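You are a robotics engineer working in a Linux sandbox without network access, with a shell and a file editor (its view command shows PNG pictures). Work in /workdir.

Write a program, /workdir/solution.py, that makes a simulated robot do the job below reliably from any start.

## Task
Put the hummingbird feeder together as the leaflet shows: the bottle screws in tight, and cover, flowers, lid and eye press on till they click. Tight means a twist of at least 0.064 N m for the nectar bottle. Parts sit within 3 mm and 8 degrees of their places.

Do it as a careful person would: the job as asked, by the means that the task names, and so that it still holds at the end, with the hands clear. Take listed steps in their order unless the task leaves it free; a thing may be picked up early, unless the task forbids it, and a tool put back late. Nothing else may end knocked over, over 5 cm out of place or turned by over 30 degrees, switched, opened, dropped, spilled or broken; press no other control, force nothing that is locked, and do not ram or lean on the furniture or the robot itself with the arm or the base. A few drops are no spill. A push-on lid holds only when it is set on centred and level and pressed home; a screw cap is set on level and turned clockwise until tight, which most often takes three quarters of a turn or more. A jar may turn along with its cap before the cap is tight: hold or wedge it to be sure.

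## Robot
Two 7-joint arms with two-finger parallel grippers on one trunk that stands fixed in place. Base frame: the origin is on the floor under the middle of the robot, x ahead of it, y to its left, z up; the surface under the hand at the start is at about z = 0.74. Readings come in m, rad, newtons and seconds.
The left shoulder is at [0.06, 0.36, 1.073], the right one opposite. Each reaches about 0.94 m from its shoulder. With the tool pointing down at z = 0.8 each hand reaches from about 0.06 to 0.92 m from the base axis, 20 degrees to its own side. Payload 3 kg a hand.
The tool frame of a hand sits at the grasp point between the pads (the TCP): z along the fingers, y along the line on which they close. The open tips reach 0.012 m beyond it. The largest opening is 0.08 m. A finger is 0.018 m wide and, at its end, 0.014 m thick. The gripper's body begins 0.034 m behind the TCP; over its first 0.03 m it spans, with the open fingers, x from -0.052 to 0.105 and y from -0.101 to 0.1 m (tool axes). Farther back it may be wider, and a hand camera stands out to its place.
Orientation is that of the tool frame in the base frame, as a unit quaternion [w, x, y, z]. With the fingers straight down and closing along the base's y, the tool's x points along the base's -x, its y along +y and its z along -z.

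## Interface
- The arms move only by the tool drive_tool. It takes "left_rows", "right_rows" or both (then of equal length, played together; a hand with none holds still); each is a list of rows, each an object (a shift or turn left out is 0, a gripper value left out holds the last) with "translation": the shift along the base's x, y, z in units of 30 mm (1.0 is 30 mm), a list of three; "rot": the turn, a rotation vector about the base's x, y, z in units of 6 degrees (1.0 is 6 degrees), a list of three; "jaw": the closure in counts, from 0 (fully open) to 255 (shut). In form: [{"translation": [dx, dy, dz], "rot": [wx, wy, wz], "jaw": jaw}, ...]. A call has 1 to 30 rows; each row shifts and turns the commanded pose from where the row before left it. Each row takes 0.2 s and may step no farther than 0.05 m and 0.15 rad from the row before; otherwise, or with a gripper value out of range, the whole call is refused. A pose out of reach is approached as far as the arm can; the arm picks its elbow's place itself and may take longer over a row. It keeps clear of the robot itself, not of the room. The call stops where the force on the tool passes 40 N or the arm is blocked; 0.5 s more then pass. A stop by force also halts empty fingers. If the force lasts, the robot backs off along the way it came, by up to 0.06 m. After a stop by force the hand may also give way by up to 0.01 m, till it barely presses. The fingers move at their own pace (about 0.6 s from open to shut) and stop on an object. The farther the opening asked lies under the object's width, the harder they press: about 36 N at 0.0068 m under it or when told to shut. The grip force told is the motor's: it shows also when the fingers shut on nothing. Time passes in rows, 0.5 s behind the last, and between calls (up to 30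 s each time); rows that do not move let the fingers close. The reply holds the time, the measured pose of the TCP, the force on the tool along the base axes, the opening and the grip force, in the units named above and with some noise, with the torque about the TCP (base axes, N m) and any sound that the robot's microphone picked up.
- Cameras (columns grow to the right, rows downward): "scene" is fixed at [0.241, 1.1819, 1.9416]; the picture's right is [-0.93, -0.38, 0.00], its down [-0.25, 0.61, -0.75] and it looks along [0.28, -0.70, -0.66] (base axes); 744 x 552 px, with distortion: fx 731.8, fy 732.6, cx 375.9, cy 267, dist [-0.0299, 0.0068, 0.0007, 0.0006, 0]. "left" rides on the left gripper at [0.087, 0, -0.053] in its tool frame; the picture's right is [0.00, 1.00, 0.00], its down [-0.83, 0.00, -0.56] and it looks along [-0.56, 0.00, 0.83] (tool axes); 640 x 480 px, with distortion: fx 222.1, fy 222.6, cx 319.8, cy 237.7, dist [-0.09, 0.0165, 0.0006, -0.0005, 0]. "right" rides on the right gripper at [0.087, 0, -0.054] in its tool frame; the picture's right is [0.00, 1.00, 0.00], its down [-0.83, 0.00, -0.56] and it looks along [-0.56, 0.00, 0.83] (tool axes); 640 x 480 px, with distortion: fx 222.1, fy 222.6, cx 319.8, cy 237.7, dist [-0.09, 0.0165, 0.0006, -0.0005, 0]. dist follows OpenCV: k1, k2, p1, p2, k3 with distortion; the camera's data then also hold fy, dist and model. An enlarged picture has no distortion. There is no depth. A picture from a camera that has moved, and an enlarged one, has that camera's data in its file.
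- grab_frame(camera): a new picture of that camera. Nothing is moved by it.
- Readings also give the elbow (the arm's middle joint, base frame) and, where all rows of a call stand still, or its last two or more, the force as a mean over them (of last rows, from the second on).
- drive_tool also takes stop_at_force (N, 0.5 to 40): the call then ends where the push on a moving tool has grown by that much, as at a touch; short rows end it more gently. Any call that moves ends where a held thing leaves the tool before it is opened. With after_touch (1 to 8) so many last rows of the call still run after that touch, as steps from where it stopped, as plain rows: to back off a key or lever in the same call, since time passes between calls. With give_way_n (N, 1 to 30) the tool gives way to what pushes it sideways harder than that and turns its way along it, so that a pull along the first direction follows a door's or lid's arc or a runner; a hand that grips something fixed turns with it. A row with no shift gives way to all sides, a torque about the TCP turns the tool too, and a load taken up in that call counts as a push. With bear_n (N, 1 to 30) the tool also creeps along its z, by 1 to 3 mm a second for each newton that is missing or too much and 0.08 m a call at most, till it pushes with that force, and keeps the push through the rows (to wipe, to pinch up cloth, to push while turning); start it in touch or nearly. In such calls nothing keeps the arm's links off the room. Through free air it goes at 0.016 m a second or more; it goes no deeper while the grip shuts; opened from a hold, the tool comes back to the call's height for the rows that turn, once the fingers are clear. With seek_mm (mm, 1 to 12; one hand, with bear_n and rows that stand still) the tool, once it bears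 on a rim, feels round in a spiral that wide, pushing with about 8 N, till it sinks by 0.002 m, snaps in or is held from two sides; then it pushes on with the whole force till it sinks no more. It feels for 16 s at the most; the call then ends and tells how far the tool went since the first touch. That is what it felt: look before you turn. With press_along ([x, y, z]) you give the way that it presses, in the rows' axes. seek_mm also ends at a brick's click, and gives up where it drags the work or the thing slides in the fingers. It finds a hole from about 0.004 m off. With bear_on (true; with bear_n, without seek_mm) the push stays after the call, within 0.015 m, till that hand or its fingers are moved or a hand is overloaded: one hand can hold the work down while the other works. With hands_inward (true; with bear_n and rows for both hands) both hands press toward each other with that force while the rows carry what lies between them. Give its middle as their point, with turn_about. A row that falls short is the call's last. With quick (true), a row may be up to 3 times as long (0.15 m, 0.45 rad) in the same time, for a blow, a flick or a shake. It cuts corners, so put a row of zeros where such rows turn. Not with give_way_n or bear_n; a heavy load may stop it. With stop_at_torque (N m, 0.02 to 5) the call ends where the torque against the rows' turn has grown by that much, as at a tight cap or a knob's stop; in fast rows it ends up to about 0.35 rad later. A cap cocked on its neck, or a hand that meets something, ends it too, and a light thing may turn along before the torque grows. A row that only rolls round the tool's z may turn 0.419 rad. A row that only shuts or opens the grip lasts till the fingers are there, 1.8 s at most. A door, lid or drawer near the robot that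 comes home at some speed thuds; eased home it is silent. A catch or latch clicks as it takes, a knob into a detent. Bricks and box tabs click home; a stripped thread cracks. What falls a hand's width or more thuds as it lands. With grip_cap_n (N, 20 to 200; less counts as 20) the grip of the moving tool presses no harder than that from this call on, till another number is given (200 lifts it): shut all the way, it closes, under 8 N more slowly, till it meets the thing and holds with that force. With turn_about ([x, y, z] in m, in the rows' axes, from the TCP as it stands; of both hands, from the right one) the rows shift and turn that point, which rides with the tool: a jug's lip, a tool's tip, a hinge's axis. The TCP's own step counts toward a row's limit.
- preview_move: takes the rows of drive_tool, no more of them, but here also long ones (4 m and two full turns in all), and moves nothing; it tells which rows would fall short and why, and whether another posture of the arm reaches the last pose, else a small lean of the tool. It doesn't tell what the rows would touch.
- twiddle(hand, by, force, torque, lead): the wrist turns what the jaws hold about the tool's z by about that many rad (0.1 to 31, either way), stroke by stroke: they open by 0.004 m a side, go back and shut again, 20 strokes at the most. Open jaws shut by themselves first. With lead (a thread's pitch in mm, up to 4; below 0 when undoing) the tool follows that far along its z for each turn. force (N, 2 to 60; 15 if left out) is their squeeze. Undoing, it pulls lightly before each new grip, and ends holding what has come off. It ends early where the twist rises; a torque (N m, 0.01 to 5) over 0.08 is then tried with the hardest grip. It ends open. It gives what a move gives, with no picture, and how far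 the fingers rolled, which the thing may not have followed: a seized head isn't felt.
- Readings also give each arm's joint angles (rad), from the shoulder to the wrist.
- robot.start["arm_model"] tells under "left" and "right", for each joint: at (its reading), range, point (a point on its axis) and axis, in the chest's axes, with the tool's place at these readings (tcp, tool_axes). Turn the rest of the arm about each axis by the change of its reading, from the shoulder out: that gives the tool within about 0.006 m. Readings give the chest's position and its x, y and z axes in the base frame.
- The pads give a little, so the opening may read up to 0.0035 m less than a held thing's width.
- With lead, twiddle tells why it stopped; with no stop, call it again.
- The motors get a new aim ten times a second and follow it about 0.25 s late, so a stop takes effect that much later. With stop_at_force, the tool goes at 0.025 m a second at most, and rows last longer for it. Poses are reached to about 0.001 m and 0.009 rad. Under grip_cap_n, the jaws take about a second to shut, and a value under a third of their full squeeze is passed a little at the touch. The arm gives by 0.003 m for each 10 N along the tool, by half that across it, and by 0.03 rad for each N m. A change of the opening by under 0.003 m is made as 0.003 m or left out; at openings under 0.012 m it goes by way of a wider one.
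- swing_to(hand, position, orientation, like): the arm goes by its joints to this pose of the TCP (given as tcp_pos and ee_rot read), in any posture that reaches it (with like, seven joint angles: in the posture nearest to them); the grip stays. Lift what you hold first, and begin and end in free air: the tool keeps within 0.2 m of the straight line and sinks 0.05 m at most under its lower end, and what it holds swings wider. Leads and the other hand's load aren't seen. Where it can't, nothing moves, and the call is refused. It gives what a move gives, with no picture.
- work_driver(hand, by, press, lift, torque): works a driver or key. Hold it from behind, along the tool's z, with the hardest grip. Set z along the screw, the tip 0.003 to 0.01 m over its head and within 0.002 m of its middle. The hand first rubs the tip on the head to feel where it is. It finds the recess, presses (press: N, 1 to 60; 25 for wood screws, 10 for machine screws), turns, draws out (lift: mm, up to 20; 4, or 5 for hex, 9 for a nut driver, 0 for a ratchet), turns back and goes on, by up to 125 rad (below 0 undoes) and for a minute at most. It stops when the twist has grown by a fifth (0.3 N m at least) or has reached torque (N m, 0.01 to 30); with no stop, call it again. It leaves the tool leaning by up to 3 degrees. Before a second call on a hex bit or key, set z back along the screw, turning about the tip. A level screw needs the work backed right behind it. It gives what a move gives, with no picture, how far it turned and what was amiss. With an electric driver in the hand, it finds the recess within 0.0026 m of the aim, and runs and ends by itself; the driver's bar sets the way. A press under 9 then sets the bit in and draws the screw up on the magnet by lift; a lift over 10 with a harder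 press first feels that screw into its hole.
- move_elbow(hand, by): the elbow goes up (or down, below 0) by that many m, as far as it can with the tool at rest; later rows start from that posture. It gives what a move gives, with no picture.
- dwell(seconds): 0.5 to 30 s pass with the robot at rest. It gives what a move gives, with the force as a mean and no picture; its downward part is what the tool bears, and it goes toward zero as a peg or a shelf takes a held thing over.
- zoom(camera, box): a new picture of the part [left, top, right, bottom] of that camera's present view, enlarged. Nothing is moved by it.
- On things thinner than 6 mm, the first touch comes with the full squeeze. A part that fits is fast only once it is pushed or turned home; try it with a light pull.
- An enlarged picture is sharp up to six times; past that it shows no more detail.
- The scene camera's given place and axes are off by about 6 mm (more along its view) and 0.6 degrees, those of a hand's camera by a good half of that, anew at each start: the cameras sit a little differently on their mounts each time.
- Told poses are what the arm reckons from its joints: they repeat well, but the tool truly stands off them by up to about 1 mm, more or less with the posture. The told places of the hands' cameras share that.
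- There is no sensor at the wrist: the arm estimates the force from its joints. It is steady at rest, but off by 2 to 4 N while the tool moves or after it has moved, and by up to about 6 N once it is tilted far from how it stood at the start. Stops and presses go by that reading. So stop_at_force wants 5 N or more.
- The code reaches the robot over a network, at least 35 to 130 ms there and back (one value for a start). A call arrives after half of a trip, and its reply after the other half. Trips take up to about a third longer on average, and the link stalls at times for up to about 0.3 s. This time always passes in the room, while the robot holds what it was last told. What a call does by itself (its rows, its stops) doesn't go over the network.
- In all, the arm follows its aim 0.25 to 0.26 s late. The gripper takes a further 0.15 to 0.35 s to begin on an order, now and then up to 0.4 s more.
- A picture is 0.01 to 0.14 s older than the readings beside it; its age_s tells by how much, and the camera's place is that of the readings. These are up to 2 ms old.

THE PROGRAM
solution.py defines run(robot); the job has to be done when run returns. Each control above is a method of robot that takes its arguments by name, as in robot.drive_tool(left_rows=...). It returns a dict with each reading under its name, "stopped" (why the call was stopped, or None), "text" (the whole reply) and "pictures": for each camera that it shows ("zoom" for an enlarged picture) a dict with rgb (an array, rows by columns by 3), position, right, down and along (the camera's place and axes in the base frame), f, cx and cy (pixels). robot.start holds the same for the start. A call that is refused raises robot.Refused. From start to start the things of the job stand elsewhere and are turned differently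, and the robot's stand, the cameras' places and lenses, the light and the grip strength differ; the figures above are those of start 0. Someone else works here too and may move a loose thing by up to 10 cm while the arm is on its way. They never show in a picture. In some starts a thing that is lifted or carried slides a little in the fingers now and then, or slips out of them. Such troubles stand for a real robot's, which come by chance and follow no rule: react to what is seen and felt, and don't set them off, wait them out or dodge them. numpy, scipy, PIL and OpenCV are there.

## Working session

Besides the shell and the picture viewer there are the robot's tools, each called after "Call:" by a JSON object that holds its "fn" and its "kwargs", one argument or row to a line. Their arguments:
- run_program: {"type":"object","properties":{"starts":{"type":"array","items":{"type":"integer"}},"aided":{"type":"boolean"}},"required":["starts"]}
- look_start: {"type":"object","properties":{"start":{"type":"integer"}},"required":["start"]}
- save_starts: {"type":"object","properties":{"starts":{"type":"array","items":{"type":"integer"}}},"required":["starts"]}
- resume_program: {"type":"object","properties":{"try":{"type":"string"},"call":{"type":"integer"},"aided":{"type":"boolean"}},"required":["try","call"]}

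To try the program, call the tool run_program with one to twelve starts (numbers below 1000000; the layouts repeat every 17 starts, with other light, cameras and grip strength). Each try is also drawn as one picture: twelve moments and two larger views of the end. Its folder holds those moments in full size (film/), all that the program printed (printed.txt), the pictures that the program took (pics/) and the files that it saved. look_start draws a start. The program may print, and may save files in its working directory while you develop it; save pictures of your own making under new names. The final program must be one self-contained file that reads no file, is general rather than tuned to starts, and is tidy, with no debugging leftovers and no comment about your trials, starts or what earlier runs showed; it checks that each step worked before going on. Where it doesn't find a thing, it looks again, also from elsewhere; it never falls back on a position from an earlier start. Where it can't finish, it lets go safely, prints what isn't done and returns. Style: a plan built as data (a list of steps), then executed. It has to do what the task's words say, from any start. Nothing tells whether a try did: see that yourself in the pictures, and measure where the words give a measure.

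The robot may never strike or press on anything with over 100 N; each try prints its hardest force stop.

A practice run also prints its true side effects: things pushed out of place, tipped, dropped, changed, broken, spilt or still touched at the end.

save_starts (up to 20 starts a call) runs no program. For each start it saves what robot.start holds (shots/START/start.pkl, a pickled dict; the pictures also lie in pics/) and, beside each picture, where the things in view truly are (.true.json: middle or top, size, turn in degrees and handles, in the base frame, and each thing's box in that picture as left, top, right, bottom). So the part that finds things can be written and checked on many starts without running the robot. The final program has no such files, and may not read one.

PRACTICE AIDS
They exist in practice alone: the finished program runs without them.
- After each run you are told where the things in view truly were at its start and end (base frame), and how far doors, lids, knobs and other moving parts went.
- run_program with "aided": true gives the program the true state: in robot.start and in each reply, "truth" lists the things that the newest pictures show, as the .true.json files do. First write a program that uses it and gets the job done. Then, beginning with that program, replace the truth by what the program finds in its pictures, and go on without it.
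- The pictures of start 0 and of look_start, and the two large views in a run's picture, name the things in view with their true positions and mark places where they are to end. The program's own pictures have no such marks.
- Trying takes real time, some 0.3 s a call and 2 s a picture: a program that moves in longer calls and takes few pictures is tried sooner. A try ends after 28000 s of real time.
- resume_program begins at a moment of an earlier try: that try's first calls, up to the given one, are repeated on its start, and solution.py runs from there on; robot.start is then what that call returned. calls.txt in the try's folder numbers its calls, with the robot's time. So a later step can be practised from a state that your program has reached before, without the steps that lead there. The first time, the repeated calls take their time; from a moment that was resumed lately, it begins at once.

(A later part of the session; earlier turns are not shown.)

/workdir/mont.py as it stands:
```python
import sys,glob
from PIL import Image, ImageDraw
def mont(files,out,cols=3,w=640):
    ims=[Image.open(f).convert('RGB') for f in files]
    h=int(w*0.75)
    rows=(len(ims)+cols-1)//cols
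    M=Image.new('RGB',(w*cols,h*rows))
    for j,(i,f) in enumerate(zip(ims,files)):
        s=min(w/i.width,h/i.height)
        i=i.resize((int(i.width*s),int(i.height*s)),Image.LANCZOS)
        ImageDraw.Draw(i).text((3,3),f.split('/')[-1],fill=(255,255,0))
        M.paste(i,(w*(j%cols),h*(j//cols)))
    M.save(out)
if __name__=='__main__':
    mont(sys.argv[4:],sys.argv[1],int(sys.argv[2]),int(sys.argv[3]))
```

Call:
{"fn": "run_program", "kwargs": {
  "starts": [68,73,87,88,89,90],
  "aided": true
}}

```text
start 68: the program ran to its end; ended at 849 s after 562 calls; force stops 2, the hardest at 40 N; side effects: none; picture: runs/035_start68/film.png
truly, at the start (base frame, m): feeder basin middle [0.74, 0.09, 0.754], turned -90.0 degrees; float valve middle [0.874, 0.33, 0.751], turned -119.0 degrees; feeder cover middle [0.736, 0.262, 0.757], turned -174.0 degrees; feeder flower middle [0.546, -0.083, 0.752], turned 72.0 degrees; feeder flower middle [0.769, -0.175, 0.752], turned 87.0 degrees; feeder flower middle [0.617, 0.002, 0.752], turned 42.0 degrees; feeder flower middle [0.869, -0.028, 0.752], turned 28.0 degrees; feeder flower middle [0.802, -0.207, 0.752], turned 61.0 degrees; nectar bottle middle [0.758, -0.346, 0.766], turned -48.0 degrees; bottle lid middle [0.57, 0.353, 0.751], turned 38.0 degrees; hanging eye middle [0.681, -0.05, 0.747], turned -111.0 degrees; parts board middle [0.651, -0.146, 0.751], turned -100.0 degrees; parts board middle [0.82, -0.125, 0.751], turned -90.0 degrees
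truly, at the end (base frame, m): feeder basin middle [0.592, 0.121, 0.754], turned -168.0 degrees; float valve middle [0.593, 0.121, 0.755], turned -114.0 degrees; feeder cover middle [0.592, 0.121, 0.777], turned 120.0 degrees; feeder flower middle [0.621, 0.153, 0.775], turned 66.0 degrees; feeder flower middle [0.588, 0.078, 0.775], turned 138.0 degrees; feeder flower middle [0.631, 0.104, 0.775], turned -7.0 degrees; feeder flower middle [0.571, 0.158, 0.775], turned -78.0 degrees; feeder flower middle [0.55, 0.112, 0.775], turned 63.0 degrees; nectar bottle middle [0.592, 0.121, 0.836], turned -84.0 degrees; bottle lid middle [0.592, 0.121, 0.898], turned -30.0 degrees; hanging eye middle [0.592, 0.121, 0.925], turned -126.0 degrees
[468] setback: the bottle slipped out of the fingers
MB 379 real 1164 cpu 275 sim 849.4

start 73: the program ran to its end; ended at 942 s after 655 calls; force stops 0; side effects: none; picture: runs/035_start73/film.png
truly, at the start (base frame, m): feeder basin middle [0.785, 0.071, 0.754], turned -114.0 degrees; float valve middle [0.891, 0.3, 0.751], turned 109.0 degrees; feeder cover middle [0.795, 0.383, 0.757], turned 92.0 degrees; feeder flower middle [0.579, 0.237, 0.752], turned 40.0 degrees; feeder flower middle [0.614, 0.037, 0.752], turned 120.0 degrees; feeder flower middle [0.515, -0.252, 0.752], turned -118.0 degrees; feeder flower middle [0.554, 0.067, 0.752], turned 32.0 degrees; feeder flower middle [0.566, -0.003, 0.752], turned 153.0 degrees; nectar bottle middle [0.76, -0.314, 0.765], turned -117.0 degrees; bottle lid middle [0.635, 0.375, 0.751], turned -61.0 degrees; hanging eye middle [0.7, -0.286, 0.747], turned -86.0 degrees; parts board middle [0.635, -0.172, 0.751], turned -92.0 degrees; parts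 board middle [0.82, -0.125, 0.751], turned -90.0 degrees
truly, at the end (base frame, m): feeder basin middle [0.677, 0.151, 0.754], turned 140.0 degrees; float valve middle [0.676, 0.151, 0.755], turned 149.0 degrees; feeder cover middle [0.677, 0.151, 0.777], turned -3.0 degrees; feeder flower middle [0.72, 0.148, 0.775], turned -58.0 degrees; feeder flower middle [0.643, 0.178, 0.775], turned 15.0 degrees; feeder flower middle [0.687, 0.109, 0.775], turned -129.0 degrees; feeder flower middle [0.692, 0.191, 0.775], turned 15.0 degrees; feeder flower middle [0.64, 0.128, 0.775], turned 86.0 degrees; nectar bottle middle [0.677, 0.151, 0.836], turned -38.0 degrees; bottle lid middle [0.677, 0.151, 0.898], turned -129.0 degrees; hanging eye middle [0.677, 0.151, 0.925], turned -27.0 degrees
[491] setback: the bottle slipped out of the fingers
[733] setback: the lid is not where it was
MB 384 real 1166 cpu 208 sim 942.0

start 87: the program ran to its end; ended at 910 s after 549 calls; force stops 0; side effects: feeder bottle on the floor; picture: runs/035_start87/film.png
truly, at the start (base frame, m): feeder basin middle [0.74, -0.01, 0.754], turned -90.0 degrees; float valve middle [0.618, 0.049, 0.751], turned -102.0 degrees; feeder cover middle [0.83, 0.191, 0.757], turned -83.0 degrees; feeder flower middle [0.704, 0.158, 0.752], turned 93.0 degrees; feeder flower middle [0.552, -0.259, 0.752], turned -56.0 degrees; feeder flower middle [0.569, -0.356, 0.752], turned -100.0 degrees; feeder flower middle [0.898, -0.065, 0.752], turned -48.0 degrees; feeder flower middle [0.916, -0.207, 0.752], turned -75.0 degrees; nectar bottle middle [0.553, -0.164, 0.766], turned -101.0 degrees; bottle lid middle [0.674, 0.354, 0.751], turned 24.0 degrees; hanging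 eye middle [0.583, -0.019, 0.747], turned 47.0 degrees; parts board middle [0.67, -0.255, 0.751], turned -90.0 degrees; parts board middle [0.82, -0.225, 0.751], turned -90.0 degrees
truly, at the end (base frame, m): feeder basin middle [0.587, 0.13, 0.754], turned -152.0 degrees; float valve middle [0.586, 0.13, 0.755], turned -110.0 degrees; feeder cover middle [0.587, 0.13, 0.777], turned -8.0 degrees; feeder flower middle [0.629, 0.124, 0.775], turned 81.0 degrees; feeder flower middle [0.606, 0.168, 0.775], turned 81.0 degrees; feeder flower middle [0.548, 0.11, 0.775], turned -62.0 degrees; feeder flower middle [0.594, 0.087, 0.775], turned 81.0 degrees; feeder flower middle [0.556, 0.16, 0.775], turned -134.0 degrees; nectar bottle middle [0.445, 0.531, 0.026], turned -173.0 degrees; bottle lid middle [0.674, 0.354, 0.751], turned 24.0 degrees; hanging eye middle [0.587, -0.01, 0.747], turned 41.0 degrees; parts board middle [0.67, -0.255, 0.751], turned -90.0 degrees; parts board middle [0.82, -0.225, 0.751], turned -90.0 degrees
[63] setback: the basin slipped out of the fingers
[138] setback: the basin is not where it was
[595] setback: the bottle slipped out of the fingers
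[678] setback: the bottle is not where it was
[876] setback: no bottle is to be seen
[876] NOT done: screw the bottle in tight
[876] NOT done: press the lid onto the bottle
[876] NOT done: press the eye into the lid
MB 536 real 1823 cpu 1018 sim 909.6

start 88: the program ran to its end; ended at 790 s after 546 calls; force stops 0; side effects: none; picture: runs/035_start88/film.png
truly, at the start (base frame, m): feeder basin middle [0.772, 0.007, 0.754], turned -66.0 degrees; float valve middle [0.646, 0.228, 0.751], turned -15.0 degrees; feeder cover middle [0.799, 0.26, 0.757], turned 134.0 degrees; feeder flower middle [0.592, -0.3, 0.752], turned -144.0 degrees; feeder flower middle [0.56, -0.1, 0.752], turned 129.0 degrees; feeder flower middle [0.757, -0.416, 0.752], turned 38.0 degrees; feeder flower middle [0.559, -0.018, 0.752], turned 155.0 degrees; feeder flower middle [0.635, -0.163, 0.752], turned 179.0 degrees; nectar bottle middle [0.909, -0.24, 0.766], turned 65.0 degrees; bottle lid middle [0.579, 0.106, 0.751], turned -142.0 degrees; hanging eye middle [0.596, -0.226, 0.747], turned 98.0 degrees; parts board middle [0.693, -0.279, 0.751], turned -93.0 degrees; parts board middle [0.82, -0.225, 0.751], turned -90.0 degrees
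truly, at the end (base frame, m): feeder basin middle [0.681, -0.037, 0.754], turned -134.0 degrees; float valve middle [0.681, -0.037, 0.755], turned -81.0 degrees; feeder cover middle [0.681, -0.037, 0.777], turned 83.0 degrees; feeder flower middle [0.651, -0.069, 0.775], turned 173.0 degrees; feeder flower middle [0.686, 0.005, 0.775], turned 101.0 degrees; feeder flower middle [0.701, -0.075, 0.775], turned -41.0 degrees; feeder flower middle [0.723, -0.03, 0.775], turned 27.0 degrees; feeder flower middle [0.642, -0.019, 0.775], turned 101.0 degrees; nectar bottle middle [0.681, -0.037, 0.836], turned -115.0 degrees; bottle lid middle [0.681, -0.037, 0.898], turned -143.0 degrees; hanging eye middle [0.681, -0.037, 0.925], turned 126.0 degrees; parts board middle [0.693, -0.279, 0.751], turned -93.0 degrees
[404] setback: the bottle slipped out of the fingers
MB 383 real 1136 cpu 298 sim 790.3

start 89: the program ran to its end; ended at 729 s after 534 calls; force stops 0; side effects: none; picture: runs/035_start89/film.png
truly, at the start (base frame, m): feeder basin middle [0.699, 0.156, 0.754], turned -94.0 degrees; float valve middle [0.614, 0.415, 0.751], turned 0.0 degrees; feeder cover middle [0.768, 0.411, 0.757], turned 99.0 degrees; feeder flower middle [0.637, 0.025, 0.752], turned 7.0 degrees; feeder flower middle [0.584, -0.212, 0.752], turned -128.0 degrees; feeder flower middle [0.824, 0.042, 0.752], turned -161.0 degrees; feeder flower middle [0.57, -0.097, 0.752], turned 90.0 degrees; feeder flower middle [0.825, -0.235, 0.752], turned -44.0 degrees; nectar bottle middle [0.876, 0.14, 0.766], turned 97.0 degrees; bottle lid middle [0.558, 0.285, 0.751], turned 91.0 degrees; hanging eye middle [0.542, -0.033, 0.747], turned 28.0 degrees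; parts board middle [0.67, -0.105, 0.751], turned -90.0 degrees; parts board middle [0.82, -0.075, 0.751], turned -90.0 degrees
truly, at the end (base frame, m): feeder basin middle [0.584, 0.142, 0.754], turned -161.0 degrees; float valve middle [0.584, 0.142, 0.755], turned -84.0 degrees; feeder cover middle [0.584, 0.142, 0.777], turned 55.0 degrees; feeder flower middle [0.626, 0.13, 0.775], turned -71.0 degrees; feeder flower middle [0.544, 0.128, 0.775], turned -144.0 degrees; feeder flower middle [0.559, 0.177, 0.775], turned -70.0 degrees; feeder flower middle [0.609, 0.178, 0.775], turned 73.0 degrees; feeder flower middle [0.585, 0.099, 0.775], turned -142.0 degrees; nectar bottle middle [0.584, 0.142, 0.836], turned 149.0 degrees; bottle lid middle [0.584, 0.142, 0.898], turned 48.0 degrees; hanging eye middle [0.584, 0.142, 0.925], turned -147.0 degrees
[417] setback: the bottle slipped out of the fingers
MB 363 real 931 cpu 142 sim 729.3

start 90: the program ran to its end; ended at 1152 s after 719 calls; force stops 0; side effects: none; picture: runs/035_start90/film.png
truly, at the start (base frame, m): feeder basin middle [0.785, 0.071, 0.754], turned -114.0 degrees; float valve middle [0.891, 0.3, 0.751], turned 109.0 degrees; feeder cover middle [0.795, 0.383, 0.757], turned 92.0 degrees; feeder flower middle [0.579, 0.237, 0.752], turned 40.0 degrees; feeder flower middle [0.614, 0.037, 0.752], turned 120.0 degrees; feeder flower middle [0.515, -0.252, 0.752], turned -118.0 degrees; feeder flower middle [0.554, 0.067, 0.752], turned 32.0 degrees; feeder flower middle [0.566, -0.003, 0.752], turned 153.0 degrees; nectar bottle middle [0.76, -0.314, 0.765], turned -117.0 degrees; bottle lid middle [0.635, 0.375, 0.751], turned -61.0 degrees; hanging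 eye middle [0.7, -0.286, 0.747], turned -86.0 degrees; parts board middle [0.635, -0.172, 0.751], turned -92.0 degrees; parts board middle [0.82, -0.125, 0.751], turned -90.0 degrees
truly, at the end (base frame, m): feeder basin middle [0.668, 0.153, 0.754], turned 135.0 degrees; float valve middle [0.667, 0.152, 0.755], turned 140.0 degrees; feeder cover middle [0.668, 0.153, 0.777], turned 63.0 degrees; feeder flower middle [0.71, 0.146, 0.775], turned -62.0 degrees; feeder flower middle [0.637, 0.183, 0.775], turned 9.0 degrees; feeder flower middle [0.674, 0.11, 0.775], turned 10.0 degrees; feeder flower middle [0.687, 0.191, 0.775], turned 10.0 degrees; feeder flower middle [0.629, 0.133, 0.775], turned 81.0 degrees; nectar bottle middle [0.668, 0.153, 0.836], turned 148.0 degrees; bottle lid middle [0.668, 0.153, 0.898], turned -87.0 degrees; hanging eye middle [0.668, 0.153, 0.925], turned 60.0 degrees
[137] setback: the cover slipped out of the fingers
[214] setback: the cover is not where it was
[658] setback: the bottle slipped out of the fingers
[761] setback: the bottle slipped out of the fingers
MB 406 real 1460 cpu 378 sim 1151.5
```

```bash
cd /workdir; for r in 68 73 88 89 90; do echo $r $(grep "twist\|TIGHT" runs/035_start$r/log.txt | awk '{for(i=1;i<=NF;i++) if($i=="twist") printf "%s ",$(i+1); if($NF=="TIGHT") printf "TIGHT"}'); done; grep -B3 -A3 "passed its limit" runs/035_start68/log.txt | cut -c1-220; ./lg 035_start87 575 700 200 | grep -v "joints\|settle\|feel"
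```

```text
68 -0.07 -0.04 -0.14 0.03 -0.03 -0.08 -0.09 -0.02 -0.18 -0.11 -0.16 -0.19 -0.11 -0.1 0.03 0.02 TIGHT
73 0.24 -0.06 -0.06 0.05 -0.03 0.05 0.06 0.14 0.03 0.13 0.07 -0.01 -0.05 0.2 0.27 0.21 TIGHT
88 0.16 0.11 0.1 0.01 0.0 -0.02 0.12 0.1 0.03 0.19 0.18 0.18 0.11 0.15 0.25 0.42 TIGHT
89 -0.06 -0.03 0.11 -0.02 -0.02 -0.1 -0.15 -0.2 -0.13 0.06 -0.06 -0.12 -0.01 -0.02 -0.12 0.09 TIGHT
90 0.07 0.04 -0.05 -0.02 0.18 -0.12 0.04 -0.01 0.01 0.17 0.08 -0.13 0.11 0.07 -0.06 0.18 TIGHT
[ 756.0]    #89 locate hanging eye n=1 sup=0.77 d=(-0.4 1.2 -1.0) at=(0.6817 -0.0503 0.7461) tilt=101.1 yaw=-20
[ 756.0]    #90 locate hanging eye n=29 sup=0.77 d=(-2.0 -5.6 -1.0) at=(0.6817 -0.0503 0.7461) tilt=100.7 yaw=-20
[ 764.2]    feel short=2.6 (0.5 1.1 2.2) F (0.8 0.0 4.0)
[ 766.3]    ! drive_tool right the force on the tool passed its limit at 40  heard None p (0.6926 -0.0397 0.7674) F (1.0 -1.5 1.3) gap 0.0099
[ 768.9]    #91 locate hanging eye n=1 sup=0.77 d=(-6.1 -4.4 -2.0) at=(0.6789 -0.0470 0.7463) tilt=98.9 yaw=-59
[ 768.9]    #92 locate hanging eye n=29 sup=0.72 d=(-7.6 -10.7 -1.9) at=(0.6790 -0.0470 0.7459) tilt=99.4 yaw=-44
[ 773.7]    #93 locate hanging eye n=1 sup=0.86 d=(-0.2 -0.2 -0.8) at=(0.6788 -0.0471 0.7466) tilt=98.6 yaw=-70
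[ 773.7]    #94 locate hanging eye n=29 sup=0.75 d=(-31.9 -31.2 0.6) at=(0.6691 -0.0549 0.7474) tilt=101.5 yaw=-69
[ 780.0]    feel short=3.1 (0.7 0.2 3.0) F (-0.8 -0.7 5.0)
[ 783.0]    ! drive_tool right the force on the tool passed its limit at 40  heard None p (0.6902 -0.0146 0.7676) F (0.6 -0.2 -0.4) gap 0.0059
[ 785.6]    #95 locate hanging eye n=1 sup=0.68 d=(-8.1 -3.3 0.2) at=(0.6740 -0.0207 0.7463) tilt=101.3 yaw=-53
[ 785.6]    #96 locate hanging eye n=29 sup=0.82 d=(-10.0 -11.0 -0.3) at=(0.6740 -0.0206 0.7469) tilt=100.8 yaw=-13
[ 785.6] take hanging eye at (0.674 -0.021 0.747) tilt 101 right score 3.9 tilts (-11 90) w=0.015 goal (0.591 0.122 0.902) 0
[ 582.8]    #63 locate bottle n=1 sup=0.64 d=(1.1 0.5 -1.0) at=(0.5537 -0.1636 0.7652) tilt=89.8 yaw=142
[ 582.8]    #64 locate bottle n=68 sup=0.64 d=(-67.1 -56.3 -1.0) at=(0.5537 -0.1636 0.7652) tilt=89.9 yaw=79
[ 591.2]    hold (70.3 -0.0 74.1) gap 0.0517
[ 594.0]    DEV DROP bottle (0.569 -0.046 0.869)
[ 595.0]    ! dwell right  heard thud, thud p (0.5688 -0.0464 0.8684) F (3.0 -1.2 0.0) gap 0.0637
[ 595.0] ## setback: the bottle slipped out of the fingers
[ 598.2] survey
[ 641.0]   found [('basin', '(0.586 0.130)', 0, 0.73), ('bottle', '(0.796 -0.219)', 89, 0.47)]
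[ 641.0]   truth [('(0.445 0.531 0.026)', 90)]
[ 674.7] take bottle at (0.796 -0.219 0.788) tilt 89 right score 9.0 tilts (-35 54) w=0.052000000000000005 goal (0.586 0.130 0.785) 0
[ 678.2]    #65 locate bottle n=1 sup=0.17 d=(-4.7 -0.6 -0.0) at=(0.7900 -0.2199 0.7888) tilt=88.5 yaw=-87
[ 678.2]    #66 locate bottle n=68 sup=0.24 d=(1.1 4.6 0.6) at=(0.7968 -0.2186 0.7885) tilt=89.9 yaw=-173
[ 678.2] ## setback: the bottle is not where it was
[ 681.8] survey
```

```bash
cd /workdir; grep -B1 TIGHT runs/035*/log.txt | grep twist | cut -c1-120; grep -H "passed its limit" runs/0[23]*/log.txt | sed 's/runs.//; s/.log.txt//; s/drive_tool//; s/the force on the tool passed its//' | cut -c1-130; ./lg 035_start68 745 850 150 | grep -v "locate\|joints" | head -20; ls -d runs/0[23]*_start{0,17,34,51,68,85} 2>/dev/null
```

```text
029_start57:[ 160.8]    !  left  limit at 40  heard None p (0.5960 0.2182 0.7680) F (1.8 -0.7 -0.2) gap 0.0218
030_start54:[ 387.4]    !  right  limit at 47  heard None p (0.6552 -0.0037 0.8086) F (-2.9 -0.2 7.0) gap 0.0227
030_start54:[ 397.4]    !  right  limit at 53  heard None p (0.6571 -0.0036 0.8083) F (-2.8 -0.3 7.4) gap 0.0225
030_start54:[ 403.8]    !  right  limit at 50  heard None p (0.6550 -0.0041 0.8083) F (-2.0 0.7 3.0) gap 0.0225
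030_start54:[ 406.5]    !  right  limit at 44  heard None p (0.6587 -0.0025 0.8081) F (-2.4 -0.2 7.6) gap 0.0225
030_start54:[ 413.3]    !  right  limit at 50  heard None p (0.6613 -0.0011 0.8086) F (-3.3 0.2 5.8) gap 0.0225
034_start82:[1796.8]    !  right  limit at 69  heard None p (0.6539 -0.0501 0.8053) F (-1.5 0.2 -0.2) gap 0.0134
034_start86:[1089.2]    !  left  limit at 62  heard None p (0.6361 0.0518 0.8050) F (-0.2 -0.3 -2.2) gap 0.0136
035_start68:[ 766.3]    !  right  limit at 40  heard None p (0.6926 -0.0397 0.7674) F (1.0 -1.5 1.3) gap 0.0099
035_start68:[ 783.0]    !  right  limit at 40  heard None p (0.6902 -0.0146 0.7676) F (0.6 -0.2 -0.4) gap 0.0059
[ 764.2]    feel short=2.6 (0.5 1.1 2.2) F (0.8 0.0 4.0)
[ 766.3]    ! drive_tool right the force on the tool passed its limit at 40  heard None p (0.6926 -0.0397 0.7674) F (1.0 -1.5 1.3) gap 0.0099
[ 780.0]    feel short=3.1 (0.7 0.2 3.0) F (-0.8 -0.7 5.0)
[ 783.0]    ! drive_tool right the force on the tool passed its limit at 40  heard None p (0.6902 -0.0146 0.7676) F (0.6 -0.2 -0.4) gap 0.0059
[ 785.6] take hanging eye at (0.674 -0.021 0.747) tilt 101 right score 3.9 tilts (-11 90) w=0.015 goal (0.591 0.122 0.902) 0
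[ 798.3]    feel short=1.0 (0.6 0.5 0.6) F (0.7 -1.3 0.0)
[ 800.3]    hold (-18.0 0.0 7.4) gap 0.0135
[ 808.0]    #99 held sup=0.85 d=(0.4 0.3 -0.2) rot=(-1.9 1.1 0.8)
[ 810.1]    feel short=1.0 (-0.5 0.1 -0.9) F (-0.5 -0.6 2.4)
[ 814.0]    feel short=0.5 (0.4 0.2 -0.3) F (-0.9 -0.7 2.0)
[ 820.8]    ! out of reach (0.31 1.54 0.36 0.38 1.03 1.96 1.20)
[ 835.6]    settle left (0.6 0.7 -0.1) 0.41
[ 837.3]    feel short=1.7 (-0.2 0.5 1.6) F (0.3 -0.3 2.9)
[ 841.3]    ! drive_tool right  heard snap p (0.5930 0.1214 0.9639) F (-1.1 -3.2 20.1) gap 0.0
[ 842.3]    push 8N/1@65.2 11N/1@65.1 13N/1@65.0 18N/1@64.7 20N/3@63.9 2N/1@64.3 clicked True
[ 843.3] ## done: press the eye into the lid
runs/025_start34
runs/026_start34
runs/027_start34
runs/031_start68
runs/034_start85
runs/035_start68
```

```bash
cd /workdir; python mont.py /tmp/a.png 4 400 runs/035_start68/o089.jpg runs/035_start68/o091.jpg runs/035_start68/o093.jpg runs/035_start68/o096.jpg
```

```text
(no output)
```

View /tmp/a.png

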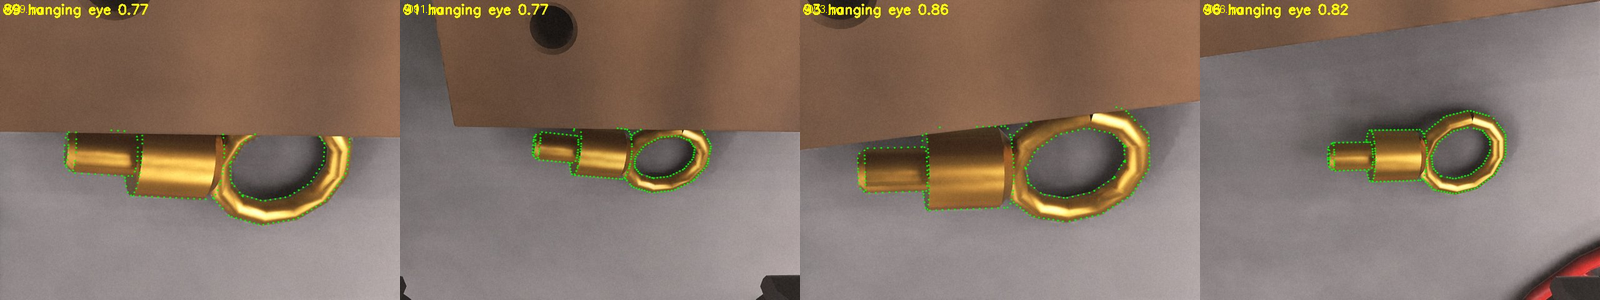

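```bash
cd /workdir/dev; wc -l p*.py hooks.py build.py; cat build.py; ls /workdir/runs | tail -20
```

```text
   232 p1_geom.py
   131 p2_parts.py
   217 p3_view.py
   394 p4_find.py
   311 p5_plan.py
   193 p6_arm.py
   612 p7_job.py
   150 hooks.py
     6 build.py
  2246 total
import sys
src=''.join(open(f'/workdir/dev/{f}.py').read() for f in ('p1_geom','p2_parts','p3_view','p4_find','p5_plan','p6_arm','p7_job'))
if 'final' not in sys.argv:
    src+=open('/workdir/dev/hooks.py').read()
    for a in sys.argv[1:]: src+='\n'+a+'\n'
open('/workdir/solution.py','w').write(src); compile(src,'solution.py','exec'); print(len(src.splitlines()),'lines')
032_start70
032_start71
032_start72
032_start74
032_start77
032_start79
033_start80
033_start81
033_start82
033_start83
034_start82
034_start84
034_start85
034_start86
035_start68
035_start73
035_start87
035_start88
035_start89
035_start90
```

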